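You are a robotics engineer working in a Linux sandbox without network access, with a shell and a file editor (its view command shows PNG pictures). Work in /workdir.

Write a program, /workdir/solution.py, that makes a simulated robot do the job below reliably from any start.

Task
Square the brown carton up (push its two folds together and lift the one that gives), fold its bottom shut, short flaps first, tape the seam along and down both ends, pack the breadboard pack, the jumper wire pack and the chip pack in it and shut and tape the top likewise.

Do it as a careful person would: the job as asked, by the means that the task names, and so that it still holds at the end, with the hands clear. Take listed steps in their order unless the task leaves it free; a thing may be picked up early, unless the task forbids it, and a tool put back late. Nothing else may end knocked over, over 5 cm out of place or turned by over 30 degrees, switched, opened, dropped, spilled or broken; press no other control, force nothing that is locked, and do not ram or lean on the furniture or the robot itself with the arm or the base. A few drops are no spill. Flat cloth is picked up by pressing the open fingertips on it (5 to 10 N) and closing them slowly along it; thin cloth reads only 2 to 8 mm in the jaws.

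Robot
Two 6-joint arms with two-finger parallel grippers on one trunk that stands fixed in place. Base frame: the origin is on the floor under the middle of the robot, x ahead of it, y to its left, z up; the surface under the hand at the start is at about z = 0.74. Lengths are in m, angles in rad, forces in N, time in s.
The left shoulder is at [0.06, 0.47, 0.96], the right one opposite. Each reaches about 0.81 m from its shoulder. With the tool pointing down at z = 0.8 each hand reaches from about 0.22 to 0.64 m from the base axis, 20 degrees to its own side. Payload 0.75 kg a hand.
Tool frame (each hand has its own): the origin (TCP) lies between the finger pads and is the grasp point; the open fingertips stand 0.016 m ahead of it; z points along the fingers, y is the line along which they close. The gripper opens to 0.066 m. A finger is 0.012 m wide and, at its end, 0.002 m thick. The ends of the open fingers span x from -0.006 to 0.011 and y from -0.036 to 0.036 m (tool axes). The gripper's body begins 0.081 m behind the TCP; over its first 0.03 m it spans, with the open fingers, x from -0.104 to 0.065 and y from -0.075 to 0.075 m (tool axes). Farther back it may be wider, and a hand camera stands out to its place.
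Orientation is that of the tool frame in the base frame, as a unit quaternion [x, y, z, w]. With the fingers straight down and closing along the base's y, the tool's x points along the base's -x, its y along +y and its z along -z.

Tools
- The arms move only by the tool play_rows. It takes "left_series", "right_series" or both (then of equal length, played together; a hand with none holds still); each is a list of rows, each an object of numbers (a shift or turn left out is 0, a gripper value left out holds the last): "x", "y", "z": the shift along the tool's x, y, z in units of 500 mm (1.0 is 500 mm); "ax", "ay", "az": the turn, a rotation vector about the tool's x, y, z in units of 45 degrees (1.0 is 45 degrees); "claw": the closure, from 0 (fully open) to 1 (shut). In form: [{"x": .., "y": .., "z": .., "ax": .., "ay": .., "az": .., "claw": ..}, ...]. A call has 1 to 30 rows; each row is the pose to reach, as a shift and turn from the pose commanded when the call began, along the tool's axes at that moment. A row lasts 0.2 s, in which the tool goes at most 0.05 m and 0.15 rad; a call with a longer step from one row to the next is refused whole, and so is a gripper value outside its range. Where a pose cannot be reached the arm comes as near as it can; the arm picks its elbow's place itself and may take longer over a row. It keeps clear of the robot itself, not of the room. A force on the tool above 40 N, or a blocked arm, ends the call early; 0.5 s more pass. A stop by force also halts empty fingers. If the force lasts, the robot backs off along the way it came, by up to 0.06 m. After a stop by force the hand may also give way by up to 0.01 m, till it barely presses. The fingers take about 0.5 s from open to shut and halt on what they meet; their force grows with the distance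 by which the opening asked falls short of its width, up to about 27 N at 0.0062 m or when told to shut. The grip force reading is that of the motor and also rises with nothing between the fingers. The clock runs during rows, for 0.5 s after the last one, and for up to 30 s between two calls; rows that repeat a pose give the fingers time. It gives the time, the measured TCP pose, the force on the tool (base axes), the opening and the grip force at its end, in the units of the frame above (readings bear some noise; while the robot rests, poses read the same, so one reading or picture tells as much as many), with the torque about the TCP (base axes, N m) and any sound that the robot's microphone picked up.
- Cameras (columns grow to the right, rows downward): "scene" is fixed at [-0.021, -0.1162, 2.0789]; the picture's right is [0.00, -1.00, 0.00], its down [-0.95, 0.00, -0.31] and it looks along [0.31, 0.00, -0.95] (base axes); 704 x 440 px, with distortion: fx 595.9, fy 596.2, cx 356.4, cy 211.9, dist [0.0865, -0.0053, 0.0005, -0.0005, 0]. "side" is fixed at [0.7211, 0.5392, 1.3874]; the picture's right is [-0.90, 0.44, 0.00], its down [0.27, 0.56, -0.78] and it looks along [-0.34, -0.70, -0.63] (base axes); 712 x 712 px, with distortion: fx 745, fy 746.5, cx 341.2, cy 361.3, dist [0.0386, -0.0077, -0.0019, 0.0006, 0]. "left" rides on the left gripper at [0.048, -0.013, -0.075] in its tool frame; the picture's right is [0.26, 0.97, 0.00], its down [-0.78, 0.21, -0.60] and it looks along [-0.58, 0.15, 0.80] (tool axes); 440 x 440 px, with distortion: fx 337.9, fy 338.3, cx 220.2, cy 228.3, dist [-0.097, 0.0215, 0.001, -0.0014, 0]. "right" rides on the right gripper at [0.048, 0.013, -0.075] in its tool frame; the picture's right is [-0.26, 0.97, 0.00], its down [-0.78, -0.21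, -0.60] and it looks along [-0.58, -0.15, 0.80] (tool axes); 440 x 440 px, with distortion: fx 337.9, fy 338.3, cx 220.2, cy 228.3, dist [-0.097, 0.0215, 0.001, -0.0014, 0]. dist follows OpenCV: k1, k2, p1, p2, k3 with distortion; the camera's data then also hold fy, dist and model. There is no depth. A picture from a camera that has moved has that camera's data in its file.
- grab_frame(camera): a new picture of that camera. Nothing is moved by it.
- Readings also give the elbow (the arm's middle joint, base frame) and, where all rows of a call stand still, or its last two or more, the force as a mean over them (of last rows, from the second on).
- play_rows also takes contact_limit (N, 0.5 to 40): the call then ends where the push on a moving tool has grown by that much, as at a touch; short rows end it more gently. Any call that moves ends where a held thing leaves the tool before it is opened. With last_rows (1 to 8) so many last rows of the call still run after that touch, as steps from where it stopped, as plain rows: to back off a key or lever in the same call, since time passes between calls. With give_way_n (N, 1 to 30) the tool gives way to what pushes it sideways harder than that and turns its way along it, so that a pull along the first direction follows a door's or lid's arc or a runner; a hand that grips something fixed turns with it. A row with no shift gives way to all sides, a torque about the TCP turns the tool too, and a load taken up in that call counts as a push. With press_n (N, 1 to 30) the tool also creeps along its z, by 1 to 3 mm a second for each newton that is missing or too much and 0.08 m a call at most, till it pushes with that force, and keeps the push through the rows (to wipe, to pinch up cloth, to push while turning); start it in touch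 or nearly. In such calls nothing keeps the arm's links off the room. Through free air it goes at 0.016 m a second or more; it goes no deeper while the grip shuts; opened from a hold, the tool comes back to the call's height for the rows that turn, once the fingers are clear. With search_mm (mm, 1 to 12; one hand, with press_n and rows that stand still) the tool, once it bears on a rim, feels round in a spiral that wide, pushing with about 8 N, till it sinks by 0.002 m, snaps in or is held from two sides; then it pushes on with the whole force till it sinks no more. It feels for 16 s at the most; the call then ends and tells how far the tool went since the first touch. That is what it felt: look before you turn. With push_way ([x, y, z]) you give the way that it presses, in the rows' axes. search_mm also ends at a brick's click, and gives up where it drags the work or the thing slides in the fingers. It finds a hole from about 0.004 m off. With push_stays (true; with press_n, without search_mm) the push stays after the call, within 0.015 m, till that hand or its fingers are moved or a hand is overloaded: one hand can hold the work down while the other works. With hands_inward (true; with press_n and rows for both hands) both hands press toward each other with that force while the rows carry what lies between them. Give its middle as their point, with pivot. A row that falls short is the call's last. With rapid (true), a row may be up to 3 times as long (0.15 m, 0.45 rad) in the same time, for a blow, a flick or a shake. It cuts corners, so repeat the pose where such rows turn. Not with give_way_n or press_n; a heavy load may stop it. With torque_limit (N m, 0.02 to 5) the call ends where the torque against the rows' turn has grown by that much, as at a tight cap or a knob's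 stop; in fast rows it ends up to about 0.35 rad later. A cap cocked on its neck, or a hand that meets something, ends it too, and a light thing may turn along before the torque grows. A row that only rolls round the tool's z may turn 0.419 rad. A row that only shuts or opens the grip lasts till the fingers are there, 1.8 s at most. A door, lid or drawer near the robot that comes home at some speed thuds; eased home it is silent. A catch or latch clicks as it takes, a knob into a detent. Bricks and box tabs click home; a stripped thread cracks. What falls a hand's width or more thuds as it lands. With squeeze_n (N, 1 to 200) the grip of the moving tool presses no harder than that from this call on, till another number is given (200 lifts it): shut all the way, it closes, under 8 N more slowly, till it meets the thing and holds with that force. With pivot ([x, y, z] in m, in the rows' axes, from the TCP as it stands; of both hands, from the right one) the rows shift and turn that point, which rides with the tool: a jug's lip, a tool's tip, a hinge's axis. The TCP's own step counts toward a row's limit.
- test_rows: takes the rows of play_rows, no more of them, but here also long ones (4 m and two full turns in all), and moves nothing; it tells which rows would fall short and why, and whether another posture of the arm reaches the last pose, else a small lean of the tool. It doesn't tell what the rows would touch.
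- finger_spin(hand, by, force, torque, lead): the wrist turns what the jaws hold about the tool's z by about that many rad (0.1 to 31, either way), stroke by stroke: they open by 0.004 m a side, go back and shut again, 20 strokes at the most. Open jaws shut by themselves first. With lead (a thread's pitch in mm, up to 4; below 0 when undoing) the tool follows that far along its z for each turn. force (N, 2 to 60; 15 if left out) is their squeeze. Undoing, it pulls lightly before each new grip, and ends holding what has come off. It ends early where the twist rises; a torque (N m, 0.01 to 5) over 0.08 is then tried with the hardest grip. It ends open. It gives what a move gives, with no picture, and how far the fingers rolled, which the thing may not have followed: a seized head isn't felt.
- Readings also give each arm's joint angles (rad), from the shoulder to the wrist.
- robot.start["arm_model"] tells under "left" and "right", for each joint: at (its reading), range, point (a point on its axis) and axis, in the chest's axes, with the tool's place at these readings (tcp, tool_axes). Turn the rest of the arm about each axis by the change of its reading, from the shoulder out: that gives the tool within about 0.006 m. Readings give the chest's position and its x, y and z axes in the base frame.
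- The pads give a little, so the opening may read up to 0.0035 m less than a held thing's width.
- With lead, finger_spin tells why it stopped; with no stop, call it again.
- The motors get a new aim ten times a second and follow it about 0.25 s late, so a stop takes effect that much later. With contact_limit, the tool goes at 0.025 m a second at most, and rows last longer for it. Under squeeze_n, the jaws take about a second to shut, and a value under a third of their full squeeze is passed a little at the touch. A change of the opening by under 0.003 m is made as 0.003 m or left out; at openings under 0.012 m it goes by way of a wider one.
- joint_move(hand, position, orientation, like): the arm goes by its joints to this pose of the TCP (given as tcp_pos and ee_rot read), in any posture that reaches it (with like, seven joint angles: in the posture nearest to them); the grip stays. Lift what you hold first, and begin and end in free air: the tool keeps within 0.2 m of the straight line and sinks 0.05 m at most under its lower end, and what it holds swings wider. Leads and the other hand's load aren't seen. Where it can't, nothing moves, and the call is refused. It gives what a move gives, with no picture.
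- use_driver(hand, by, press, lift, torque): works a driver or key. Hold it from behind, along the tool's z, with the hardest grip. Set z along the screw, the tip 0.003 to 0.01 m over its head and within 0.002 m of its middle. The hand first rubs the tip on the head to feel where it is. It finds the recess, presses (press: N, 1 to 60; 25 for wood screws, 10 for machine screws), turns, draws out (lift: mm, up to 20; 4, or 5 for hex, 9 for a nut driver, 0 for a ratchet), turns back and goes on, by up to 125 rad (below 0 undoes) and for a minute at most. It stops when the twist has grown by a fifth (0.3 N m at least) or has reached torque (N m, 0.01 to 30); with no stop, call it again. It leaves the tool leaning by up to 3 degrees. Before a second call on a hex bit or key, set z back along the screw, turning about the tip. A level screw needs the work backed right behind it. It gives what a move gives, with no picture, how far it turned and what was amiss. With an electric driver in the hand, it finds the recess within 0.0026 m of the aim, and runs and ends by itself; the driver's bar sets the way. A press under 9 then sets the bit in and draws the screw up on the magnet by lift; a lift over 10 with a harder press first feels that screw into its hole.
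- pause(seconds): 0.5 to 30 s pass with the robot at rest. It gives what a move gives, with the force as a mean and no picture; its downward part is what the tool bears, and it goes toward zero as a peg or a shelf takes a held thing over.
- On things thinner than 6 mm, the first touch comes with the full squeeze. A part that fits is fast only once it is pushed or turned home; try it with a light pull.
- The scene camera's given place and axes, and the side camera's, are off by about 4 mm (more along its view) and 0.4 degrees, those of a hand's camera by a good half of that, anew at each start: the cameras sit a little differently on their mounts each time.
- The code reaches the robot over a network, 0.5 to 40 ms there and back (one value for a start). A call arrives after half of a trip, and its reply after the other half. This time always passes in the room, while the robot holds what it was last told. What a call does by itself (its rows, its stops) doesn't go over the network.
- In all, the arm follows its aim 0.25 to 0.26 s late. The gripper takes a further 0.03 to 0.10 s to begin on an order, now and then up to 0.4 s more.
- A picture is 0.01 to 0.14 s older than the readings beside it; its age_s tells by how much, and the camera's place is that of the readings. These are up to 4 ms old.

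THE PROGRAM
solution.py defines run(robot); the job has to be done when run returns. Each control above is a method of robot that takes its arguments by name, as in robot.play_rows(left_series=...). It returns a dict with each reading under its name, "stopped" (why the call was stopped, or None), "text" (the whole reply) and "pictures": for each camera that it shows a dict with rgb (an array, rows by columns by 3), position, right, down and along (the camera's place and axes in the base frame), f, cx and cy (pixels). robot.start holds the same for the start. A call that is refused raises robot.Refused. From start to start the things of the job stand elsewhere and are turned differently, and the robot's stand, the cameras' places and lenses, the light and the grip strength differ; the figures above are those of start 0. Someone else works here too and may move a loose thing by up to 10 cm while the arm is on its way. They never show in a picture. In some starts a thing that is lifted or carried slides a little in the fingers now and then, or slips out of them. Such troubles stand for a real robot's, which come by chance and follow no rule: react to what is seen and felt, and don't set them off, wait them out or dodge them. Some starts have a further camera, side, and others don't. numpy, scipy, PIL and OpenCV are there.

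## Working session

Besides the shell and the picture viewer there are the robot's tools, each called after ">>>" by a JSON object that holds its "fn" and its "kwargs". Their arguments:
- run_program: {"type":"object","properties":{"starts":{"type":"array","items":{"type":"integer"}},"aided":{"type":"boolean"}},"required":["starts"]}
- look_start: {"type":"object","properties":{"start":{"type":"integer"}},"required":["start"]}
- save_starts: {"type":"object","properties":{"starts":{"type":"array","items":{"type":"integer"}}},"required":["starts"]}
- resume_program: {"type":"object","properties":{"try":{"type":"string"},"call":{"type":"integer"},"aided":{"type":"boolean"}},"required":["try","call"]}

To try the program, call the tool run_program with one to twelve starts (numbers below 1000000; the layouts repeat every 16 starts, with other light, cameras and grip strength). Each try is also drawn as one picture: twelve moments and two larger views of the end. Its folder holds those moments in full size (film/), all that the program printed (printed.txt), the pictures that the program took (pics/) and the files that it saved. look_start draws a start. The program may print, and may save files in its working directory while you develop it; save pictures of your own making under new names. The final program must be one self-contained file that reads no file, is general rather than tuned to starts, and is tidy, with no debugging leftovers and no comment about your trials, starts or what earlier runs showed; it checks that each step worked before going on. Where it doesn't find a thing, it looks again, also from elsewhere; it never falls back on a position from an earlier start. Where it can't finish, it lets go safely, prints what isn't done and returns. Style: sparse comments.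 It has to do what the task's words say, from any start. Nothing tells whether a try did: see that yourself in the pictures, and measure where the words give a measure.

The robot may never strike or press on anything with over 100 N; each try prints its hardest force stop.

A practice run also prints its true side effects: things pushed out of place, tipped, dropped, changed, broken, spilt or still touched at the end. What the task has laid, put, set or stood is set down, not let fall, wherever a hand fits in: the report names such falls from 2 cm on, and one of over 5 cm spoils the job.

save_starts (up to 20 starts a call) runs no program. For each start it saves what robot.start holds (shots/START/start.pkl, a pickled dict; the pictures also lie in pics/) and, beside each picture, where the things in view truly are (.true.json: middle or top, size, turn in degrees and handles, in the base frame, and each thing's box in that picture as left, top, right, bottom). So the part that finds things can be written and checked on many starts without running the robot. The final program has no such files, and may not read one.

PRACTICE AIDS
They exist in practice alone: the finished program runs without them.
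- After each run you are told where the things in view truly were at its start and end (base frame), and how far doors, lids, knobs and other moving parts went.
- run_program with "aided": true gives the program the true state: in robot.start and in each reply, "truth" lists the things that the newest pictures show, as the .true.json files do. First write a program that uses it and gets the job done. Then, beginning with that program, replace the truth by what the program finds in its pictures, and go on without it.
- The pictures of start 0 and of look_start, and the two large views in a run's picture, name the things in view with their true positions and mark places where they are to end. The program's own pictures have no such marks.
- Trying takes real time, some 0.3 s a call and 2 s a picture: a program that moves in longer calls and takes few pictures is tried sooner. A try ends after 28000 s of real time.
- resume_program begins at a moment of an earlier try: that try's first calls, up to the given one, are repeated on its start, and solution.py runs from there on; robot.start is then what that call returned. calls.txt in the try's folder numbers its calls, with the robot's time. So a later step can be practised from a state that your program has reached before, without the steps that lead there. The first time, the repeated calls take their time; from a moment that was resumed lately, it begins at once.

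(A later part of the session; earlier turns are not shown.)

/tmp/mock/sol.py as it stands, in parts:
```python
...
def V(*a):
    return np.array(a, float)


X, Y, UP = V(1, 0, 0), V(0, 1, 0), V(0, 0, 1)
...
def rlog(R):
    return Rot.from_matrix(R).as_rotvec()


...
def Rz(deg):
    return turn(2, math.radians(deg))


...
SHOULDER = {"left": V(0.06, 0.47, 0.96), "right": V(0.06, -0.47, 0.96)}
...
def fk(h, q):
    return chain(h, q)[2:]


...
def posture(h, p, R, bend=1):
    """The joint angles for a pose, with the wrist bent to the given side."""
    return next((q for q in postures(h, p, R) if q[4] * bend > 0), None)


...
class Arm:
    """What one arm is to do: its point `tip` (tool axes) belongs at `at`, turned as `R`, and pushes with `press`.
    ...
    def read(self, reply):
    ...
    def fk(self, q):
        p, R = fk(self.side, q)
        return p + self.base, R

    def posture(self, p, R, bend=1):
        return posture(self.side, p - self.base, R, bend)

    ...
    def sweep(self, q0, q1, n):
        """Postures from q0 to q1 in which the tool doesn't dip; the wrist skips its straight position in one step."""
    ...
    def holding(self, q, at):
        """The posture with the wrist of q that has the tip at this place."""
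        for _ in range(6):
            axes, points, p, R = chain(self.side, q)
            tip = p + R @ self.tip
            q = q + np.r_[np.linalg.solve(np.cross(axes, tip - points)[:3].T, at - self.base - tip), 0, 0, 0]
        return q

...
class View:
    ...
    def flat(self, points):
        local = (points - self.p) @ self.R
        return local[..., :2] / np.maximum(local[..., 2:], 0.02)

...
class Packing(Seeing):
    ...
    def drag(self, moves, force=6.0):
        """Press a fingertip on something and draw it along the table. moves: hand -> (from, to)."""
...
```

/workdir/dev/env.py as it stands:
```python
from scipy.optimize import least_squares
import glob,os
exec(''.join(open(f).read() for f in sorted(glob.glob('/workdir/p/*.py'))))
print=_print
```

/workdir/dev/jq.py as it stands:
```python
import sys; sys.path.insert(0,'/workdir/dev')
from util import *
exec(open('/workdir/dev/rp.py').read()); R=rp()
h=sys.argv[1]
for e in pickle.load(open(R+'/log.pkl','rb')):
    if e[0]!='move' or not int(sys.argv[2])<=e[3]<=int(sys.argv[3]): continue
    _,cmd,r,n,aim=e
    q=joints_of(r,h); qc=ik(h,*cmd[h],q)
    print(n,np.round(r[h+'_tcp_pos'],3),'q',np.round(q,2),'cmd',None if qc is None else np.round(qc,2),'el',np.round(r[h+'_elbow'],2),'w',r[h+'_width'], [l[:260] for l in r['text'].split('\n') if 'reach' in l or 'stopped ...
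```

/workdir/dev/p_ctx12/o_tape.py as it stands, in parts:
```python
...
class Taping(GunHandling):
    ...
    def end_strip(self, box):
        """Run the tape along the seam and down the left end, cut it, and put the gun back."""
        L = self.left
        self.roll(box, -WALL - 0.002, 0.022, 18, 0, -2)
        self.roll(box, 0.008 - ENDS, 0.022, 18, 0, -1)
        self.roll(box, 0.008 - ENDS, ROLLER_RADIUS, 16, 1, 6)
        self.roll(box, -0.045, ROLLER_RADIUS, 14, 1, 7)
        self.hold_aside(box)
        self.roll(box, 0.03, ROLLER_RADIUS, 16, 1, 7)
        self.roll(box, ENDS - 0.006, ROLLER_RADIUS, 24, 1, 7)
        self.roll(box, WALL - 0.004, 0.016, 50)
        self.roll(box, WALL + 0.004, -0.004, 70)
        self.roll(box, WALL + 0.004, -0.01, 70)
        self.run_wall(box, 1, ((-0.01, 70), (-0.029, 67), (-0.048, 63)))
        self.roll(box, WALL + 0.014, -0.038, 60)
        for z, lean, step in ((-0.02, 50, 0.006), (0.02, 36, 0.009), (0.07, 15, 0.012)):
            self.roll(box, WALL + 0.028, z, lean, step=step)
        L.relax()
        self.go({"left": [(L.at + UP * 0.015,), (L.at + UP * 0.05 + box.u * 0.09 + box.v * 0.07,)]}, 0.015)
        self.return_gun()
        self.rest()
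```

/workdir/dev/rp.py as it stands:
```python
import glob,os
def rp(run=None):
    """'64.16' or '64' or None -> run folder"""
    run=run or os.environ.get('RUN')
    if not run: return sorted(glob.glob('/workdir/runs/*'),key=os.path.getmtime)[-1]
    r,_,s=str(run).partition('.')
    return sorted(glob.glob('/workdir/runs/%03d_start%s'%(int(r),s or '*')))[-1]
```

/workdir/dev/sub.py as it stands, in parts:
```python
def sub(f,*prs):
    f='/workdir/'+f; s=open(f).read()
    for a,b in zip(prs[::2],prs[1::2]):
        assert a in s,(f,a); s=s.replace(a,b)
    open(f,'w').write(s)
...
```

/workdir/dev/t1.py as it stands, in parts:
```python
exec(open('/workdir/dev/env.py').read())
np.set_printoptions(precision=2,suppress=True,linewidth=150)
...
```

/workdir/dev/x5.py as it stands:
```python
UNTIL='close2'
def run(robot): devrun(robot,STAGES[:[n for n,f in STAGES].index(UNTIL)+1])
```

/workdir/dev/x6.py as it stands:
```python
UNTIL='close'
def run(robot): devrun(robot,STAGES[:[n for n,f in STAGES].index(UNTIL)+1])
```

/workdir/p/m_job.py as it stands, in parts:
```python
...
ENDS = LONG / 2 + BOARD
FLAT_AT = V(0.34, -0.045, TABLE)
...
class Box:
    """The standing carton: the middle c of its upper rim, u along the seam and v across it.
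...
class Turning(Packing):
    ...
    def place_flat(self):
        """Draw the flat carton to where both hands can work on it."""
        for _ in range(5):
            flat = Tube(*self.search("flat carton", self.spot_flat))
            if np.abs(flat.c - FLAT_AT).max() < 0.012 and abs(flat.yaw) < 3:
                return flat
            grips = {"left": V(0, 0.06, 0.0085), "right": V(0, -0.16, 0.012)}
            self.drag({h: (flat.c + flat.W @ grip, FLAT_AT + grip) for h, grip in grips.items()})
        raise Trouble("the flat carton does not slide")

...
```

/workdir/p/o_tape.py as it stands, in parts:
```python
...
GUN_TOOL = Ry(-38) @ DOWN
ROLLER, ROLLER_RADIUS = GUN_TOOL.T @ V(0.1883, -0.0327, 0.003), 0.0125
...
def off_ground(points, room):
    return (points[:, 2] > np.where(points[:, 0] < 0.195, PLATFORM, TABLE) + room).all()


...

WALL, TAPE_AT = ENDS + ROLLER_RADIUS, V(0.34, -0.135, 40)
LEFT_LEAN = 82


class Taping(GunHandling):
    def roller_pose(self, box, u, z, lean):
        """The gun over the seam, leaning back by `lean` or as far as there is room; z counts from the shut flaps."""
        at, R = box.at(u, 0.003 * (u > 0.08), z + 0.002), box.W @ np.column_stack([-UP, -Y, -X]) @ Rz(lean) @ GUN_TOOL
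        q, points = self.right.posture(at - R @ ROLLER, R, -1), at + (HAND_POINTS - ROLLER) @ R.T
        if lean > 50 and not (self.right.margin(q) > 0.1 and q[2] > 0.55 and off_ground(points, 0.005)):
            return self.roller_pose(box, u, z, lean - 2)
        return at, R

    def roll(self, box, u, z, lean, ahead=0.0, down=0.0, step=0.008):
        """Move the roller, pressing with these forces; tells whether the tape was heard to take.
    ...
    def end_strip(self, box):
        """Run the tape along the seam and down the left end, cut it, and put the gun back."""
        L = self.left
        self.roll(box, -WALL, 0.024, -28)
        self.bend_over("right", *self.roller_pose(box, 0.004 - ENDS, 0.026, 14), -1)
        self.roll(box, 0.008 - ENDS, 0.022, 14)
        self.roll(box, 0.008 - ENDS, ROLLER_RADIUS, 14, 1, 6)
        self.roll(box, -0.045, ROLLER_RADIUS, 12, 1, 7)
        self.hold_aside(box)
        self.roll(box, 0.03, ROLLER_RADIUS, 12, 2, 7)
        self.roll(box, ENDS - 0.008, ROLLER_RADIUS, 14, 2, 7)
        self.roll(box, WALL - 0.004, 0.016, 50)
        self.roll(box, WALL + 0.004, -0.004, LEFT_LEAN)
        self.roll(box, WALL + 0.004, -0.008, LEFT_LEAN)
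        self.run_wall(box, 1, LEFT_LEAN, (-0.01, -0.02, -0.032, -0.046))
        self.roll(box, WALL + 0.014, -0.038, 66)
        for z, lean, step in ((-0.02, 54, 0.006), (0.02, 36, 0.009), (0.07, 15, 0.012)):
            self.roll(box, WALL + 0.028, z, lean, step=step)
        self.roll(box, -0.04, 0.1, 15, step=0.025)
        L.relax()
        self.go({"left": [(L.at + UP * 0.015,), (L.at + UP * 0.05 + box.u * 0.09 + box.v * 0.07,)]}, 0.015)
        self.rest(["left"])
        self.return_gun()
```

```bash
cd /workdir && python3 - <<'E'
exec(open('dev/sub.py').read())
sub('p/m_job.py','''            self.drag({h: (flat.c + flat.W @ grip, FLAT_AT + grip) for h, grip in grips.items()})
''','''            far = {h: np.linalg.norm(flat.c + flat.W @ grip - SHOULDER[h]) for h, grip in grips.items()}
            if max(far.values()) > 0.725:
                grips = {min(far, key=far.get): V(0, -0.07, 0.012)}
            self.drag({h: (flat.c + flat.W @ grip, FLAT_AT + grip) for h, grip in grips.items()})
''')
sub('p/o_tape.py','LEFT_LEAN = 82\n','','self.roll(box, WALL + 0.004, -0.004, LEFT_LEAN)','self.roll(box, WALL + 0.004, -0.004, 82)','self.roll(box, WALL + 0.004, -0.008, LEFT_LEAN)','self.roll(box, WALL + 0.004, -0.008, 82)','1, LEFT_LEAN,','1, 82,')
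E
cat dev/all.sh; sh dev/all.sh 2>&1 | sed 's/Not 340,-135 40.0//g' | cut -c1-250
```

```text
cd /workdir; (python3 dev/mock.py ${1:-dev/x5.py} 0,1,2,3,4,5,6,7 > /tmp/o1.txt & python3 dev/mock.py ${1:-dev/x5.py} 8,9,10,11,12,13,14,15 > /tmp/o2.txt; wait); cat /tmp/o1.txt /tmp/o2.txt | sed 's/ long2\?:[lr]box=-\?[0-9]@[0-9]*//g; s/calls.*pics [0-9]*//; s/ clear_table:l\(chip\|brea\|jump\)=-\?[0-9]@[0-9]*//g; s/ tape2\?:hands=1[0-9]@[0-9]*//g; s/(.new., [0-9]*), //g' | cut -c1-400
0 t=755    end_strip:rlean=-42@238 end_strip:rsing=6@238 end_strip:rlim=6@238 end_strip:hands=9@247 load2:lbox=-2@366 end_strip2:rlean=-42@502 end_strip2:rsing=6@502 end_strip2:hands=10@511 end_strip2:rplatform=1@513
1 t=764    clear_table:ljump=-60@40 end_strip:rlean=-42@241 end_strip:rsing=6@241 end_strip:hands=9@261 return_gun:rwall=10@272 load2:lbox=-2@371 end_strip2:rlean=-42@506 end_strip2:rsing=6@506 end_strip2:hands=11@516 end_strip2:rplatform=2@519
2 t=749    end_strip:rlean=-42@229 end_strip:rsing=6@229 end_strip:rlim=6@229 end_strip:hands=9@238 load2:lbox=-2@360 end_strip2:rlean=-42@493 end_strip2:rsing=6@493 end_strip2:hands=10@502 end_strip2:rplatform=1@504
3 t=754    end_strip:rlean=-42@229 end_strip:rsing=6@229 end_strip:rlim=5@229 end_strip:hands=9@249 load2:lbox=-2@357 end_strip2:rlean=-42@493 end_strip2:rsing=6@493 end_strip2:hands=10@502 end_strip2:rplatform=1@504
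4 t=736    end_strip:rlean=-42@229 end_strip:rsing=6@229 end_strip:hands=9@238 flip:rgun=4@318 load2:lbox=-2@360 end_strip2:rlean=-42@494 end_strip2:rsing=6@494 end_strip2:hands=9@503 end_strip2:rplatform=4@510
5 t=747    end_strip:rlean=-42@229 end_strip:rsing=6@229 end_strip:hands=9@238 load2:lbox=-2@358 end_strip2:rlean=-42@494 end_strip2:rsing=6@494 end_strip2:hands=9@503 end_strip2:rplatform=2@507
6 t=757    clear_table:lplatform=-6@44 end_strip:rlean=-42@238 end_strip:rsing=6@238 end_strip:hands=9@258 load2:lbox=-2@366 end_strip2:rlean=-42@502 end_strip2:rsing=6@502 end_strip2:hands=9@511 end_strip2:rplatform=3@517
7 t=745    end_strip:rlean=-42@229 end_strip:rsing=6@229 end_strip:hands=9@249 load2:lbox=-2@361 end_strip2:rlean=-42@494 end_strip2:rsing=6@494 end_strip2:hands=10@503 end_strip2:rplatform=4@510
8 t=764    end_strip:rlean=-42@247 end_strip:rsing=6@247 end_strip:hands=9@267 load2:lbox=-2@379 end_strip2:rlean=-42@512 end_strip2:rsing=6@512 end_strip2:hands=10@521 end_strip2:rplatform=2@525
9 t=745    end_strip:rlean=-42@229 end_strip:rsing=6@229 end_strip:rlim=5@229 end_strip:hands=9@249 load2:lbox=-2@360 end_strip2:rlean=-42@493 end_strip2:rsing=6@493 end_strip2:hands=10@502 end_strip2:rplatform=1@504
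10 t=743    clear_table:lplatform=7@19 end_strip:rlean=-42@229 end_strip:rsing=6@229 end_strip:hands=9@249 load2:lbox=-2@360 end_strip2:rlean=-42@493 end_strip2:rsing=6@493 end_strip2:hands=10@502 end_strip2:rplatform=3@508
11 t=734    clear_table:lplatform=6@32 square:rgun=-0@70 end_strip:rlean=-42@229 end_strip:rsing=6@229 end_strip:hands=9@238 flip:rgun=3@293 load2:lbox=-2@358 end_strip2:rlean=-42@493 end_strip2:rsing=6@493 end_strip2:hands=9@502 end_strip2:rplatform
12 t=751    end_strip:rlean=-42@238 end_strip:rsing=6@238 end_strip:hands=9@247 load2:lbox=-2@370 end_strip2:rlean=-42@503 end_strip2:rsing=6@503 end_strip2:hands=12@513 end_strip2:rplatform=2@516
13 t=78  EXC KeyError('left') [('<lambda>', 1885), ('square_up', 1727), ('until', 1699), ('attempt', 1688), ('<lambda>', 1727), ('square', 1205), ('place_flat', 1157), ('dragged', 4)] call 64 
14 t=736    end_strip:rlean=-42@229 end_strip:rsing=6@229 end_strip:rlim=5@229 end_strip:hands=9@238 load2:lbox=-2@358 end_strip2:rlean=-42@493 end_strip2:rsing=6@493 end_strip2:hands=9@502 end_strip2:rplatform=1@504
15 t=837    clear_table:lplatform=8@20 end_strip:rlean=-42@252 end_strip:rsing=6@252 end_strip:hands=10@261 load2:lbox=-2@394 end_strip2:rlean=-42@541 end_strip2:rsing=6@541 end_strip2:rplatform=2@554
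```

```bash
cd /workdir && grep -n "def dragged" -A4 dev/mock.py | cut -c1-240; python3 - <<'E'
exec(open('dev/sub.py').read())
sub('p/o_tape.py','V(0.34, -0.135, 40)','V(0.34, -0.135, 38)','off_ground(points, 0.005)','off_ground(points, 0.012)',
'0.004 - ENDS, 0.026, 14), -1)','0.004 - ENDS, 0.026, 20), -1)','0.008 - ENDS, 0.022, 14)','0.008 - ENDS, 0.022, 19)','0.008 - ENDS, ROLLER_RADIUS, 14, 1, 6)','0.008 - ENDS, ROLLER_RADIUS, 18, 1, 6)','-0.045, ROLLER_RADIUS, 12','-0.045, ROLLER_RADIUS, 14')
exec(open('/workdir/dev/env.py').read())
for y,yaw in ((-0.135,38),(-0.155,38),(-0.135,42),(-0.155,42),(-0.115,34)):
  for end in ('bottom','top'):
    b=Box(end,0.35,y,yaw); s=''
    for u,z,lean in ((-0.1,0.026,20),(-0.096,0.0125,18),(-0.045,0.0125,14),(0.03,0.0125,12)):
        at=b.at(u,0,z+0.002); R=b.W@np.column_stack([-UP,-Y,-X])@Rz(lean)@GUN_TOOL; q=posture('right',at-R@ROLLER,R,-1); s+=' %.2f/%.2f'%(q[3],q[4])
    print(y,yaw,end,s)
E
```

```text
-0.135 38 bottom  2.52/-0.70 2.55/-0.65 2.53/-0.70 2.41/-0.81
-0.135 38 top  2.29/-0.52 2.29/-0.47 2.30/-0.52 2.22/-0.65
-0.155 38 bottom  2.57/-0.68 2.60/-0.63 2.57/-0.68 2.43/-0.79
-0.155 38 top  2.34/-0.49 2.34/-0.43 2.33/-0.49 2.23/-0.63
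-0.135 42 bottom  2.63/-0.64 2.67/-0.59 2.63/-0.64 2.48/-0.75
-0.135 42 top  2.40/-0.45 2.41/-0.39 2.40/-0.45 2.27/-0.58
-0.155 42 bottom  2.69/-0.62 2.73/-0.58 2.68/-0.62 2.50/-0.73
-0.155 42 top  2.46/-0.42 2.49/-0.36 2.45/-0.42 2.28/-0.56
-0.115 34 bottom  2.41/-0.79 2.42/-0.74 2.42/-0.78 2.36/-0.90
-0.115 34 top  2.20/-0.63 2.20/-0.58 2.22/-0.62 2.19/-0.75
```

```bash
cd /workdir && sed -n 20,31p dev/mock.py | cut -c1-230; grep -n "dragged" dev/*.py | cut -c1-200 | head -3; RUN=82.27 python3 dev/jq.py right 567 571
```

```text
        s.r.update(stopped=None,text='',truth=[])
        for h in HANDS: s.P[h]=fk(h,joints_of(s.r,h))
    def lie(s,x,y,yaw,shear): W=Rz(yaw); s.shear=shear; s.obj['box']=[V(x,y,TABLE+BOARD)+W@V(0,-cos(shear),sin(shear))*SHORT/2,W]
    def low(s,k,v,lim):
        if v<lim: k=s.stage+getattr(s,'sfx','')+':'+k; s.warn[k]=min(s.warn.get(k,(9,0)),(v,s.J.robot.n+1))
    def true(s,h): return s.J.arm[h].fk(joints_of(s.r,h)+s.J.arm[h].offsets)
    def set(s,h,p,R,like=None):
        q0=joints_of(s.r,h); q=ik(h,p,R,q0 if like is None else like); assert margin(q)>0,(h,p,q); g=-SIDE[h]
        if like is None: s.low(h[0]+'sing',abs(q[4])+getattr(s,'swing',0),0.17); s.low(h[0]+'jump',-np.abs(q-q0).max(),-0.45)
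        s.P[h]=(p,R); s.r[h+'_tcp_pos']=list(p); s.r[h+'_ee_rot']=list(Rot.from_matrix(R).as_quat()); s.r[h+'_joint angles']=[g*q[0],q[1],0,q[2],g*q[3],q[4],g*q[5]]
        p,R=s.true(h); s.low(h[0]+'lim',s.J.arm[h].margin(q+s.J.arm[h].offsets),0.06); s.low(h[0]+'lean',-np.linalg.norm(rlog(s.J.arm[h].aim[1].T@s.J.arm[h].R))*0.0573,-0.003)
        if h in s.held: k,a,b=s.held[h]; s.obj[k]=[p+R@a,R@b]
dev/hooks.py:1:def dragged(J,moves,**k):
dev/hooks.py:21:hook('travel'); hook('drag',dragged); hook('clear_table'); hook('place_flat'); hook('square',lambda J:M.lie(*FLAT_AT[:2],0,84)); hook('around'); hook('retreat')
567 [ 0.525 -0.362  0.927] q [-0.16  0.44  1.86  1.38  1.16  1.9 ] cmd [-0.15  0.4   1.85  1.39  1.18  1.95] el [ 0.24 -0.5   1.2 ] w 0.0223 []
568 [ 0.493 -0.329  1.023] q [0.   0.03 1.98 1.19 0.86 1.96] cmd [ 0.01 -0.01  1.98  1.2   0.85  1.98] el [ 0.13 -0.47  1.26] w 0.0221 []
569 [ 0.391 -0.215  1.056] q [ 0.76 -0.27  2.13  2.6  -0.45  0.31] cmd [ 0.77 -0.28  2.1   2.6  -0.46  0.29] el [ 0.04 -0.49  1.26] w 0.0221 []
570 [ 0.388 -0.213  1.053] q [ 0.8  -0.27  2.16  2.45 -0.44  0.44] cmd [ 0.8  -0.29  2.15  2.45 -0.44  0.42] el [ 0.04 -0.49  1.26] w 0.0221 []
571 [ 0.387 -0.208  1.044] q [ 0.8  -0.25  2.16  2.46 -0.42  0.44] cmd [ 0.81 -0.24  2.17  2.47 -0.43  0.46] el [ 0.05 -0.48  1.26] w 0.0221 []
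```

```bash
cd /workdir && sed -n 1,4p dev/hooks.py | cut -c1-250; cat > dev/t1.py <<'E'
exec(open('/workdir/dev/env.py').read())
np.set_printoptions(precision=2,suppress=True,linewidth=150)
a=Arm.__new__(Arm); a.side='right'; a.offsets=V(0.01,-0.02,0.01,0.03,0.03,-0.02); a.base=np.zeros(3); a.tip=ROLLER
U0=np.column_stack([-UP,-Y,-X])
def pose(b,u,z,lean): return b.at(u,0,z+0.002), b.W@U0@Rz(lean)@GUN_TOOL
def Q(at,R,bend): return a.posture(at-R@ROLLER,R,bend)
b=Box('bottom',0.34,-0.135,38)
p0=pose(b,-WALL,0.024,-28); p1=pose(b,-0.1,0.026,20)
way=a.sweep(Q(*p0,1),Q(*p1,-1),16); last=None
for q,t in zip(way,np.linspace(p0[0],p1[0],len(way))):
    q=a.holding(q,t); p,R=fk('right',q)
    if last: print(q,'%.3f %.3f'%(np.linalg.norm(p-last[0]),np.linalg.norm(rlog(last[1].T@R))))
    last=p,R
E
python3 dev/t1.py
```

```text
def dragged(J,moves,**k):
    if len(moves)==2: M.lie(*FLAT_AT[:2],0,2.2)
    else:
        a,b=moves['left']; k=min(PACKS,key=lambda k:np.linalg.norm(M.obj[k][0]-a)); M.obj[k][0]=M.obj[k][0]+b-a; print('drag',k)
[ 0.05 -0.28  2.12  1.2   0.75  2.06] 0.021 0.110
[ 0.09 -0.38  2.23  1.3   0.65  1.94] 0.020 0.104
[ 0.14 -0.47  2.32  1.39  0.54  1.82] 0.018 0.094
[ 0.21 -0.54  2.39  1.48  0.44  1.7 ] 0.016 0.083
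[ 0.29 -0.59  2.44  1.57  0.33  1.58] 0.014 0.072
[ 0.38 -0.62  2.46  1.67  0.23  1.46] 0.012 0.062
[ 0.47 -0.64  2.47  1.76  0.12  1.35] 0.011 0.055
[ 0.49 -0.64  2.47  1.76  0.1   1.35] 0.003 0.008
[ 0.59 -0.64  2.46  1.76 -0.04  1.35] 0.009 0.043
[ 0.6  -0.64  2.45  1.85 -0.04  1.23] 0.004 0.032
[ 0.64 -0.63  2.43  1.94 -0.09  1.11] 0.008 0.040
[ 0.72 -0.6   2.39  2.04 -0.19  0.99] 0.012 0.060
[ 0.79 -0.56  2.32  2.13 -0.3   0.87] 0.013 0.067
[ 0.84 -0.5   2.24  2.22 -0.4   0.75] 0.015 0.075
[ 0.88 -0.43  2.14  2.31 -0.51  0.63] 0.016 0.083
[ 0.9  -0.35  2.03  2.41 -0.61  0.51] 0.017 0.089
[ 0.91 -0.26  1.9   2.5  -0.72  0.39] 0.018 0.093
```

```bash
cd /workdir && sed -i "s/    if len(moves)==2: M.lie(\*FLAT_AT\[:2\],0,2.2)/    if len(moves)==2 or 'right' in moves: M.lie(*FLAT_AT[:2],0,2.2)/" dev/hooks.py && sed "s/^        p,R=s.true(h); s.low(h\[0\]+'lim'/        (h=='right' and s.stage=='end_strip' and (abs(q[4])<0.3 or margin(q)<0.2)) and sys.stderr.write(str(q.round(2))+'\\\\n')\n&/" dev/mock.py > dev/mock2.py && python3 dev/mock2.py dev/x6.py 13 fast 2>&1 | cut -c1-200 | head -30
```

```text
[ 0.48 -0.53  2.38  1.66  0.22  1.25]
[ 0.56 -0.53  2.37  1.76  0.11  1.13]
[ 0.6  -0.53  2.36  1.85  0.07  1.  ]
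[ 0.61 -0.53  2.36  1.85  0.07  1.  ]
[ 0.69 -0.51  2.32  1.85 -0.06  1.  ]
[ 0.71 -0.5   2.3   1.95 -0.09  0.88]
[ 0.77 -0.46  2.23  2.04 -0.2   0.76]
[ 0.82 -0.4   2.15  2.13 -0.3   0.63]
[ 1.7   1.05  0.65  1.63 -1.56  0.23]
[ 1.7   1.08  0.62  1.61 -1.57  0.21]
[ 1.7   1.12  0.58  1.59 -1.58  0.18]
[ 1.7   1.09  0.62  1.62 -1.57  0.22]
[ 1.7   1.1   0.62  1.61 -1.57  0.21]
[ 1.7   1.11  0.62  1.6  -1.58  0.21]
[ 1.7   1.12  0.63  1.6  -1.57  0.22]
[ 1.7   1.12  0.64  1.6  -1.57  0.24]
[ 1.7   1.11  0.66  1.61 -1.56  0.26]
[ 1.7   1.1   0.68  1.62 -1.56  0.29]
[ 1.69  1.09  0.7   1.63 -1.55  0.32]
[ 1.69  1.09  0.72  1.64 -1.54  0.34]
[ 1.69  1.06  0.73  1.66 -1.53  0.36]
[ 1.69  1.04  0.74  1.68 -1.53  0.37]
13 t=405 calls 247 pics 47 Not 340,-135 38.0 end_strip:rlean=-48@241 end_strip:rsing=6@241
```

```bash
cd /workdir && python3 dev/mock.py dev/x6.py 3,14 2>&1 | cut -c1-250; ./mk dev/x5.py
```

```text
3 t=372 calls 226 pics 43 Not 340,-135 38.0 long:lbox=1@180 long:rbox=-1@193 end_strip:rlean=-48@229 end_strip:rsing=6@229 end_strip:hands=9@249
14 t=363 calls 226 pics 43 Not 340,-135 38.0 long:lbox=1@177 long:rbox=-1@193 end_strip:rlean=-48@229 end_strip:rsing=6@229 end_strip:hands=9@238
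```

>>> {"fn": "run_program", "kwargs": {"starts": [45,46,33,34,35,36], "aided": true}}

```text
start 45: the program ran to its end; ended at 1260 s after 822 calls; force stops 1, the hardest at 40 N; side effects: kit gun is still touched; picture: runs/083_start45/film.png
truly, at the start (base frame, m): brown carton middle [0.432, -0.21, 0.742], turned -94.0 degrees; breadboard pack middle [0.604, 0.08, 0.75], turned 175.0 degrees; brown carton inside top [0.388, -0.206, 0.813], turned -94.0 degrees; jumper wire pack middle [0.517, -0.019, 0.753], turned 87.0 degrees; chip pack middle [0.371, 0.066, 0.752], turned 15.0 degrees; brown carton back wall middle [0.422, -0.349, 0.751], turned to 178.0 degrees (shut 90.0, open 0.0); brown carton back top flap middle [0.508, -0.356, 0.751], turned to 0.0 degrees (shut 90.0, open 0.0); brown carton back bottom flap middle [0.336, -0.343, 0.751], turned to 0.0 degrees (shut 90.0, open 0.0); brown carton front top flap middle [0.518, -0.217, 0.742], turned to 0.0 degrees (shut 90.0, open 0.0); red tape gun middle [0.424, -0.537, 0.769], turned 16.0 degrees; brown carton left wall middle [0.435, -0.18, 0.748], turned to 2.0 degrees (shut 90.0, open 0.0); brown carton left top flap middle [0.517, -0.186, 0.748], turned to 0.0 degrees (shut 90.0, open 0.0); brown carton front bottom flap middle [0.346, -0.203, 0.742], turned to 0.0 degrees (shut 90.0, open 0.0); brown carton left bottom flap middle [0.353, -0.173, 0.748], turned to 0.0 degrees (shut 90.0, open 0.0); carton leaflet middle [0.771, -0.275, 0.873], turned -78.0 degrees
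truly, at the end (base frame, m): brown carton middle [0.394, -0.075, 0.792], turned -52.0 degrees; breadboard pack middle [0.353, -0.11, 0.753], turned -141.0 degrees; brown carton inside top [0.337, -0.119, 0.748], turned -52.0 degrees; jumper wire pack middle [0.347, -0.111, 0.776], turned -142.0 degrees; chip pack middle [0.338, -0.118, 0.801], turned 38.0 degrees; red tape gun middle [0.449, -0.543, 0.769], turned 16.0 degrees; brown carton right wall middle [0.4, -0.202, 0.792], turned to 87.8 degrees (shut 90.0, open 0.0); brown carton right top flap middle [0.378, -0.174, 0.839], turned to 90.0 degrees (shut 90.0, open 0.0); brown carton left top flap middle [0.299, -0.068, 0.839], turned to 90.0 degrees (shut 90.0, open 0.0); brown carton left wall middle [0.276, -0.04, 0.792], turned to 87.8 degrees (shut 90.0, open 0.0); brown carton back wall middle [0.283, -0.167, 0.792], turned to 92.2 degrees (shut 90.0, open 0.0); brown carton back bottom flap middle [0.311, -0.145, 0.742], turned to 90.0 degrees (shut 90.0, open 0.0); brown carton back top flap middle [0.311, -0.145, 0.843], turned to 89.4 degrees (shut 90.0, open 0.0); brown carton front top flap middle [0.365, -0.097, 0.843], turned to 90.3 degrees (shut 90.0, open 0.0)
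truly, parts that move: brown carton back wall turns from 90 (shut) to 0 (open) degrees: 178 at the start, 45 to 178 on the way, 92.2 at the end; brown carton back top flap turns from 90 (shut) to 0 (open) degrees: 0 at the start, -0.7 to 90.3 on the way, 89.4 at the end; brown carton back bottom flap turns from 90 (shut) to 0 (open) degrees: 0 at the start, -1.6 to 90.3 on the way, 90 at the end; brown carton front top flap turns from 90 (shut) to 0 (open) degrees: 0 at the start, -0.7 to 90.4 on the way, 90.3 at the end; brown carton left wall turns from 90 (shut) to 0 (open) degrees: 2 at the start, 2 to 135 on the way, 87.8 at the end; brown carton left top flap turns from 90 (shut) to 0 (open) degrees: 0 at the start, 0 to 131 on the way, 90 at the end; brown carton front bottom flap turns from 90 (shut) to 0 (open) degrees: 0 at the start, -1.5 to 90.4 on the way, 90 at the end; brown carton left bottom flap turns from 90 (shut) to 0 (open) degrees: 0 at the start, 0 to 135.6 on the way, 89.7 at the end
!!@448 a move was stopped: stopped in row 4 (left hand): the held thing left  [('<lambda>', 1780), ('stow', 1024), ('pick', 951)]
!!@803 a move was stopped: stopped in row 10 (right hand): the arm was blocke [('seal', 1750), ('end_strip', 1640), ('roll', 1597)]
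NOTE@813 right hand out of reach, approached as far as the arm can: row 21 (row 21: the arm can't take that pose from this posture; short by 0.023 m 
!!@813 a move was stopped: out of reach [('retreat', 1875), ('retreat', 1677), ('swing', 389)]
EXC Trouble('a move was stopped: stopped in row 3 (right hand): the force on the tool passed its limit at 40 N (the readings are from after the stop);

start 46: the program ran to its end; ended at 1019 s after 687 calls; force stops 0; side effects: none; picture: runs/083_start46/film.png
truly, at the start (base frame, m): brown carton middle [0.485, -0.087, 0.742], turned -97.0 degrees; breadboard pack middle [0.413, 0.112, 0.75], turned 1.0 degrees; brown carton inside top [0.441, -0.081, 0.813], turned -97.0 degrees; jumper wire pack middle [0.533, 0.106, 0.753], turned -56.0 degrees; chip pack middle [0.315, 0.115, 0.752], turned 105.0 degrees; brown carton back bottom flap middle [0.382, -0.215, 0.751], turned to 0.0 degrees (shut 90.0, open 0.0); brown carton front bottom flap middle [0.399, -0.076, 0.742], turned to 0.0 degrees (shut 90.0, open 0.0); brown carton left bottom flap middle [0.407, -0.047, 0.748], turned to 0.0 degrees (shut 90.0, open 0.0); brown carton right bottom flap middle [0.383, -0.245, 0.744], turned to -0.0 degrees (shut 90.0, open 0.0); brown carton back wall middle [0.468, -0.225, 0.751], turned to 178.0 degrees (shut 90.0, open 0.0); brown carton left wall middle [0.489, -0.057, 0.748], turned to 2.0 degrees (shut 90.0, open 0.0); brown carton left top flap middle [0.571, -0.067, 0.748], turned to 0.0 degrees (shut 90.0, open 0.0); brown carton back top flap middle [0.554, -0.236, 0.751], turned to 0.0 degrees (shut 90.0, open 0.0); brown carton front top flap middle [0.571, -0.097, 0.742], turned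 to 0.0 degrees (shut 90.0, open 0.0); red meter lead middle [0.62, 0.408, 0.806]; black meter lead middle [0.627, 0.406, 0.806]
truly, at the end (base frame, m): brown carton middle [0.387, -0.079, 0.792], turned -52.0 degrees; breadboard pack middle [0.35, -0.112, 0.754], turned 39.0 degrees; brown carton inside top [0.331, -0.124, 0.748], turned -52.0 degrees; jumper wire pack middle [0.343, -0.117, 0.776], turned 38.0 degrees; chip pack middle [0.337, -0.123, 0.801], turned -141.0 degrees; brown carton right top flap middle [0.373, -0.179, 0.839], turned to 90.0 degrees (shut 90.0, open 0.0); brown carton back top flap middle [0.306, -0.151, 0.843], turned to 90.1 degrees (shut 90.0, open 0.0); red tape gun middle [0.452, -0.467, 0.769], turned 0.0 degrees; brown carton back wall middle [0.278, -0.173, 0.792], turned to 92.6 degrees (shut 90.0, open 0.0); brown carton right wall middle [0.396, -0.206, 0.792], turned to 87.4 degrees (shut 90.0, open 0.0); brown carton left top flap middle [0.293, -0.073, 0.839], turned to 90.0 degrees (shut 90.0, open 0.0); brown carton left wall middle [0.269, -0.046, 0.792], turned to 87.4 degrees (shut 90.0, open 0.0); brown carton front top flap middle [0.359, -0.101, 0.843], turned to 90.3 degrees (shut 90.0, open 0.0); brown carton right bottom flap middle [0.373, -0.179, 0.745], turned to 89.7 degrees (shut 90.0, open 0.0); brown carton back bottom flap middle [0.306, -0.151, 0.742], turned to 90.0 degrees (shut 90.0, open 0.0)
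truly, parts that move: brown carton back bottom flap turns from 90 (shut) to 0 (open) degrees: 0 at the start, -0.7 to 90.3 on the way, 90 at the end; brown carton front bottom flap turns from 90 (shut) to 0 (open) degrees: 0 at the start, -0.5 to 90.3 on the way, 90 at the end; brown carton left bottom flap turns from 90 (shut) to 0 (open) degrees: 0 at the start, 0 to 135.8 on the way, 89.7 at the end; brown carton right bottom flap turns from 90 (shut) to 0 (open) degrees: -0 at the start, -0 to 133.8 on the way, 89.7 at the end; brown carton back wall turns from 90 (shut) to 0 (open) degrees: 178 at the start, 45 to 178 on the way, 92.6 at the end; brown carton left wall turns from 90 (shut) to 0 (open) degrees: 2 at the start, 2 to 135 on the way, 87.4 at the end; brown carton left top flap turns from 90 (shut) to 0 (open) degrees: 0 at the start, 0 to 132.3 on the way, 90 at the end; brown carton back top flap turns from 90 (shut) to 0 (open) degrees: 0 at the start, -1 to 90.3 on the way, 90.1 at the end

start 33: the program ran to its end; ended at 945 s after 646 calls; force stops 0; side effects: none; picture: runs/083_start33/film.png
truly, at the start (base frame, m): brown carton middle [0.415, -0.155, 0.742], turned -73.0 degrees; breadboard pack middle [0.439, 0.085, 0.75], turned 136.0 degrees; brown carton inside top [0.373, -0.168, 0.813], turned -73.0 degrees; jumper wire pack middle [0.254, -0.019, 0.753], turned 93.0 degrees; chip pack middle [0.602, 0.032, 0.752], turned -34.0 degrees; brown carton back bottom flap middle [0.374, -0.314, 0.751], turned to 0.0 degrees (shut 90.0, open 0.0); brown carton back wall middle [0.457, -0.288, 0.751], turned to 178.0 degrees (shut 90.0, open 0.0); brown carton front bottom flap middle [0.333, -0.18, 0.742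], turned to 0.0 degrees (shut 90.0, open 0.0); brown carton left bottom flap middle [0.327, -0.15, 0.748], turned to 0.0 degrees (shut 90.0, open 0.0); brown carton left wall middle [0.406, -0.126, 0.748], turned to 2.0 degrees (shut 90.0, open 0.0); brown carton back top flap middle [0.539, -0.263, 0.751], turned to 0.0 degrees (shut 90.0, open 0.0); brown carton front top flap middle [0.498, -0.129, 0.742], turned to 0.0 degrees (shut 90.0, open 0.0); brown carton left top flap middle [0.485, -0.101, 0.748], turned to 0.0 degrees (shut 90.0, open 0.0); red tape gun middle [0.521, -0.516, 0.769], turned 12.0 degrees; carton leaflet middle [0.803, -0.161, 0.873], turned -87.0 degrees; red meter lead middle [0.57, 0.358, 0.806]
truly, at the end (base frame, m): brown carton middle [0.394, -0.09, 0.792], turned -55.0 degrees; breadboard pack middle [0.354, -0.118, 0.754], turned -143.0 degrees; brown carton inside top [0.335, -0.131, 0.748], turned -55.0 degrees; jumper wire pack middle [0.343, -0.125, 0.777], turned -144.0 degrees; chip pack middle [0.336, -0.127, 0.802], turned 36.0 degrees; brown carton right top flap middle [0.374, -0.187, 0.839], turned to 90.0 degrees (shut 90.0, open 0.0); brown carton back top flap middle [0.308, -0.155, 0.843], turned to 90.1 degrees (shut 90.0, open 0.0); brown carton back wall middle [0.279, -0.176, 0.792], turned to 91.6 degrees (shut 90.0, open 0.0); brown carton right wall middle [0.395, -0.216, 0.792], turned to 88.4 degrees (shut 90.0, open 0.0); brown carton left top flap middle [0.299, -0.078, 0.839], turned to 90.0 degrees (shut 90.0, open 0.0); brown carton left wall middle [0.277, -0.05, 0.792], turned to 88.4 degrees (shut 90.0, open 0.0); brown carton front top flap middle [0.365, -0.11, 0.843], turned to 90.3 degrees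 (shut 90.0, open 0.0); red meter lead middle [0.57, 0.358, 0.806]; red tape gun middle [0.526, -0.519, 0.769], turned 12.0 degrees; black meter lead middle [0.576, 0.356, 0.806]; brown carton back bottom flap middle [0.308, -0.155, 0.742], turned to 90.0 degrees (shut 90.0, open 0.0)
truly, parts that move: brown carton back bottom flap turns from 90 (shut) to 0 (open) degrees: 0 at the start, -0.9 to 90.3 on the way, 90 at the end; brown carton back wall turns from 90 (shut) to 0 (open) degrees: 178 at the start, 45 to 178 on the way, 91.6 at the end; brown carton front bottom flap turns from 90 (shut) to 0 (open) degrees: 0 at the start, -0.9 to 90.4 on the way, 90 at the end; brown carton left bottom flap turns from 90 (shut) to 0 (open) degrees: 0 at the start, 0 to 136.1 on the way, 89.7 at the end; brown carton left wall turns from 90 (shut) to 0 (open) degrees: 2 at the start, 2 to 135 on the way, 88.4 at the end; brown carton back top flap turns from 90 (shut) to 0 (open) degrees: 0 at the start, -0.8 to 90.3 on the way, 90.1 at the end; brown carton front top flap turns from 90 (shut) to 0 (open) degrees: 0 at the start, -4.5 to 90.4 on the way, 90.3 at the end; brown carton left top flap turns from 90 (shut) to 0 (open) degrees: 0 at the start, 0 to 130.3 on the way, 90 at the end
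!!@91 a move was stopped: stopped in row 7 (left hand): the held thing left  [('set_aside', 1008), ('pick', 951)]

start 34: the program ran to its end; ended at 866 s after 621 calls; force stops 3, the hardest at 45 N; side effects: none; picture: runs/083_start34/film.png
truly, at the start (base frame, m): brown carton middle [0.365, -0.16, 0.742], turned -90.0 degrees; breadboard pack middle [0.525, 0.026, 0.75], turned -21.0 degrees; brown carton inside top [0.32, -0.16, 0.813], turned -90.0 degrees; jumper wire pack middle [0.411, 0.013, 0.753], turned -96.0 degrees; chip pack middle [0.282, -0.017, 0.752], turned -15.0 degrees; brown carton back wall middle [0.365, -0.3, 0.751], turned to 178.0 degrees (shut 90.0, open 0.0); brown carton back bottom flap middle [0.279, -0.3, 0.751], turned to 0.0 degrees (shut 90.0, open 0.0); brown carton back top flap middle [0.451, -0.3, 0.751], turned to 0.0 degrees (shut 90.0, open 0.0); brown carton left wall middle [0.365, -0.13, 0.748], turned to 2.0 degrees (shut 90.0, open 0.0); brown carton front bottom flap middle [0.279, -0.16, 0.742], turned to 0.0 degrees (shut 90.0, open 0.0); brown carton left bottom flap middle [0.283, -0.13, 0.748], turned to 0.0 degrees (shut 90.0, open 0.0); brown carton front top flap middle [0.451, -0.16, 0.742], turned to 0.0 degrees (shut 90.0, open 0.0); brown carton left top flap middle [0.447, -0.13, 0.748], turned to 0.0 degrees (shut 90.0, open 0.0); red tape gun middle [0.414, -0.511, 0.769], turned 10.0 degrees
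truly, at the end (base frame, m): brown carton middle [0.522, -0.173, 0.792], turned -110.0 degrees; breadboard pack middle [0.471, -0.152, 0.753], turned -20.0 degrees; brown carton inside top [0.455, -0.148, 0.748], turned -110.0 degrees; jumper wire pack middle [0.482, -0.108, 0.77], turned -24.0 degrees; chip pack middle [0.494, -0.082, 0.781], turned -20.0 degrees; brown carton right top flap middle [0.42, -0.243, 0.875], turned to 1.1 degrees (shut 90.0, open 0.0); red tape gun middle [0.417, -0.514, 0.769], turned 10.0 degrees; brown carton right wall middle [0.419, -0.244, 0.792], turned to 89.7 degrees (shut 90.0, open 0.0); brown carton back top flap middle [0.39, -0.124, 0.879], turned to 4.4 degrees (shut 90.0, open 0.0); red meter lead middle [0.57, 0.358, 0.806]; black meter lead middle [0.577, 0.356, 0.806]; brown carton front top flap middle [0.523, -0.173, 0.879], turned to -0.8 degrees (shut 90.0, open 0.0); brown carton right bottom flap middle [0.432, -0.21, 0.745], turned to 89.7 degrees (shut 90.0, open 0.0); brown carton back wall middle [0.387, -0.123, 0.792], turned to 90.3 degrees (shut 90.0, open 0.0)
truly, parts that move: brown carton back wall turns from 90 (shut) to 0 (open) degrees: 178 at the start, 45 to 178 on the way, 90.3 at the end; brown carton back bottom flap turns from 90 (shut) to 0 (open) degrees: 0 at the start, -0.7 to 90.4 on the way, 90 at the end; brown carton back top flap turns from 90 (shut) to 0 (open) degrees: 0 at the start, -3.7 to 16.9 on the way, 4.4 at the end; brown carton left wall turns from 90 (shut) to 0 (open) degrees: 2 at the start, 2 to 135 on the way, 89.7 at the end; brown carton front bottom flap turns from 90 (shut) to 0 (open) degrees: 0 at the start, -3.8 to 90.3 on the way, 90 at the end; brown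 carton left bottom flap turns from 90 (shut) to 0 (open) degrees: 0 at the start, 0 to 131.3 on the way, 89.7 at the end; brown carton front top flap turns from 90 (shut) to 0 (open) degrees: 0 at the start, -8.2 to 7.2 on the way, -0.8 at the end; brown carton left top flap turns from 90 (shut) to 0 (open) degrees: 0 at the start, -1.7 to 2.6 on the way, 1.4 at the end
!!@247 the long flaps are not held shut [('seal', 1746)]
!!@275 a move was stopped: stopped in row 6 (left hand): the arm was blocked; [('seal', 1743), ('fold_long', 1386), ('crease_near', 1372)]
!!@550 a move was stopped: stopped in row 2 (right hand): the force on the to [('fold_short', 1325)]
!!@572 a move was stopped: stopped in row 2 (right hand): the force on the to [('fold_short', 1325)]
!!@595 a move was stopped: stopped in row 2 (right hand): the force on the to [('fold_short', 1325)]
!!@610 the left arm cannot reach [ 0.502 -0.021  0.967] [('fold_short', 1319), ('swing', 382)]
EXC Trouble('the short flaps do not stay down') [('<lambda>', 1885), ('fold', 1733), ('until', 1703)] call 621

start 35: the program ran to its end; ended at 924 s after 610 calls; force stops 0; side effects: none; picture: runs/083_start35/film.png
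truly, at the start (base frame, m): brown carton middle [0.487, -0.042, 0.742], turned -73.0 degrees; breadboard pack middle [0.524, 0.144, 0.75], turned 2.0 degrees; brown carton inside top [0.444, -0.055, 0.813], turned -73.0 degrees; jumper wire pack middle [0.393, 0.122, 0.753], turned 4.0 degrees; chip pack middle [0.311, 0.037, 0.752], turned -98.0 degrees; brown carton back bottom flap middle [0.446, -0.201, 0.751], turned to 0.0 degrees (shut 90.0, open 0.0); brown carton front bottom flap middle [0.404, -0.068, 0.742], turned to 0.0 degrees (shut 90.0, open 0.0); brown carton back wall middle [0.529, -0.176, 0.751], turned to 178.0 degrees (shut 90.0, open 0.0); brown carton left bottom flap middle [0.399, -0.038, 0.748], turned to 0.0 degrees (shut 90.0, open 0.0); brown carton left wall middle [0.478, -0.013, 0.748], turned to 2.0 degrees (shut 90.0, open 0.0); brown carton back top flap middle [0.611, -0.15, 0.751], turned to 0.0 degrees (shut 90.0, open 0.0); red tape gun middle [0.522, -0.421, 0.769], turned 34.0 degrees; brown carton front top flap middle [0.569, -0.016, 0.742], turned to 0.0 degrees (shut 90.0, open 0.0); brown carton left top flap middle [0.556, 0.011, 0.748], turned to 0.0 degrees (shut 90.0, open 0.0); red meter lead middle [0.57, 0.408, 0.806]; black meter lead middle [0.577, 0.406, 0.806]
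truly, at the end (base frame, m): brown carton middle [0.389, -0.079, 0.792], turned -50.0 degrees; breadboard pack middle [0.345, -0.118, 0.754], turned 39.0 degrees; jumper wire pack middle [0.34, -0.121, 0.777], turned 40.0 degrees; chip pack middle [0.333, -0.125, 0.802], turned 41.0 degrees; brown carton right top flap middle [0.376, -0.178, 0.839], turned to 90.0 degrees (shut 90.0, open 0.0); brown carton back top flap middle [0.308, -0.151, 0.843], turned to 90.1 degrees (shut 90.0, open 0.0); brown carton back wall middle [0.281, -0.174, 0.792], turned to 91.6 degrees (shut 90.0, open 0.0); brown carton right wall middle [0.4, -0.205, 0.792], turned to 88.4 degrees (shut 90.0, open 0.0); brown carton left top flap middle [0.293, -0.075, 0.839], turned to 90.0 degrees (shut 90.0, open 0.0); brown carton left wall middle [0.269, -0.048, 0.792], turned to 88.4 degrees (shut 90.0, open 0.0); red tape gun middle [0.529, -0.425, 0.769], turned 32.0 degrees; brown carton front top flap middle [0.361, -0.102, 0.843], turned to 90.3 degrees (shut 90.0, open 0.0); red meter lead middle [0.57, 0.408, 0.806]; black meter lead middle [0.577, 0.406, 0.806]; brown carton back bottom flap middle [0.308, -0.151, 0.742], turned to 90.0 degrees (shut 90.0, open 0.0)
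truly, parts that move: brown carton back bottom flap turns from 90 (shut) to 0 (open) degrees: 0 at the start, -0.2 to 90.3 on the way, 90 at the end; brown carton front bottom flap turns from 90 (shut) to 0 (open) degrees: 0 at the start, -0.8 to 90.3 on the way, 90 at the end; brown carton back wall turns from 90 (shut) to 0 (open) degrees: 178 at the start, 45 to 178 on the way, 91.6 at the end; brown carton left bottom flap turns from 90 (shut) to 0 (open) degrees: 0 at the start, 0 to 137.1 on the way, 89.7 at the end; brown carton left wall turns from 90 (shut) to 0 (open) degrees: 2 at the start, 2 to 135 on the way, 88.4 at the end; brown carton back top flap turns from 90 (shut) to 0 (open) degrees: 0 at the start, -1.1 to 90.4 on the way, 90.1 at the end; brown carton front top flap turns from 90 (shut) to 0 (open) degrees: 0 at the start, -1 to 90.3 on the way, 90.3 at the end; brown carton left top flap turns from 90 (shut) to 0 (open) degrees: 0 at the start, 0 to 132.3 on the way, 90 at the end

start 36: the program ran to its end; ended at 1018 s after 685 calls; force stops 0; side effects: none; picture: runs/083_start36/film.png
truly, at the start (base frame, m): brown carton middle [0.365, -0.11, 0.742], turned -90.0 degrees; breadboard pack middle [0.568, 0.031, 0.75], turned -20.0 degrees; brown carton inside top [0.32, -0.11, 0.813], turned -90.0 degrees; jumper wire pack middle [0.395, 0.143, 0.753], turned -43.0 degrees; chip pack middle [0.402, 0.057, 0.752], turned -173.0 degrees; brown carton back wall middle [0.365, -0.25, 0.751], turned to 178.0 degrees (shut 90.0, open 0.0); brown carton back top flap middle [0.451, -0.25, 0.751], turned to 0.0 degrees (shut 90.0, open 0.0); brown carton back bottom flap middle [0.279, -0.25, 0.751], turned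 to 0.0 degrees (shut 90.0, open 0.0); red tape gun middle [0.414, -0.461, 0.769], turned 10.0 degrees; brown carton front top flap middle [0.451, -0.11, 0.742], turned to 0.0 degrees (shut 90.0, open 0.0); brown carton left wall middle [0.365, -0.08, 0.748], turned to 2.0 degrees (shut 90.0, open 0.0); brown carton left top flap middle [0.447, -0.08, 0.748], turned to 0.0 degrees (shut 90.0, open 0.0); brown carton front bottom flap middle [0.279, -0.11, 0.742], turned to 0.0 degrees (shut 90.0, open 0.0); brown carton left bottom flap middle [0.283, -0.08, 0.748], turned to 0.0 degrees (shut 90.0, open 0.0); carton leaflet middle [0.799, -0.2, 0.873], turned -90.0 degrees; red meter lead middle [0.57, 0.408, 0.806]
truly, at the end (base frame, m): brown carton middle [0.392, -0.08, 0.792], turned -52.0 degrees; breadboard pack middle [0.353, -0.114, 0.754], turned 39.0 degrees; brown carton inside top [0.335, -0.124, 0.748], turned -52.0 degrees; jumper wire pack middle [0.346, -0.123, 0.777], turned 39.0 degrees; chip pack middle [0.339, -0.123, 0.802], turned -141.0 degrees; red tape gun middle [0.428, -0.466, 0.769], turned 10.0 degrees; brown carton right top flap middle [0.377, -0.18, 0.839], turned to 90.0 degrees (shut 90.0, open 0.0); brown carton back top flap middle [0.311, -0.151, 0.843], turned to 90.1 degrees (shut 90.0, open 0.0); brown carton back wall middle [0.283, -0.174, 0.792], turned to 92.6 degrees (shut 90.0, open 0.0); brown carton right wall middle [0.4, -0.207, 0.792], turned to 87.4 degrees (shut 90.0, open 0.0); brown carton left top flap middle [0.297, -0.074, 0.839], turned to 90.0 degrees (shut 90.0, open 0.0); brown carton left wall middle [0.274, -0.047, 0.792], turned to 87.4 degrees (shut 90.0, open 0.0); brown carton front top flap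 middle [0.364, -0.102, 0.843], turned to 90.3 degrees (shut 90.0, open 0.0); red meter lead middle [0.57, 0.408, 0.806]; black meter lead middle [0.577, 0.406, 0.806]; brown carton back bottom flap middle [0.311, -0.151, 0.742], turned to 90.0 degrees (shut 90.0, open 0.0)
truly, parts that move: brown carton back wall turns from 90 (shut) to 0 (open) degrees: 178 at the start, 45 to 178 on the way, 92.6 at the end; brown carton back top flap turns from 90 (shut) to 0 (open) degrees: 0 at the start, -1.3 to 90.4 on the way, 90.1 at the end; brown carton back bottom flap turns from 90 (shut) to 0 (open) degrees: 0 at the start, -0.3 to 90.4 on the way, 90 at the end; brown carton front top flap turns from 90 (shut) to 0 (open) degrees: 0 at the start, -1.7 to 90.4 on the way, 90.3 at the end; brown carton left wall turns from 90 (shut) to 0 (open) degrees: 2 at the start, 2 to 135 on the way, 87.4 at the end; brown carton left top flap turns from 90 (shut) to 0 (open) degrees: 0 at the start, 0 to 131.2 on the way, 90 at the end; brown carton front bottom flap turns from 90 (shut) to 0 (open) degrees: 0 at the start, -0.7 to 90.3 on the way, 90 at the end; brown carton left bottom flap turns from 90 (shut) to 0 (open) degrees: 0 at the start, 0 to 137.2 on the way, 89.7 at the end
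```

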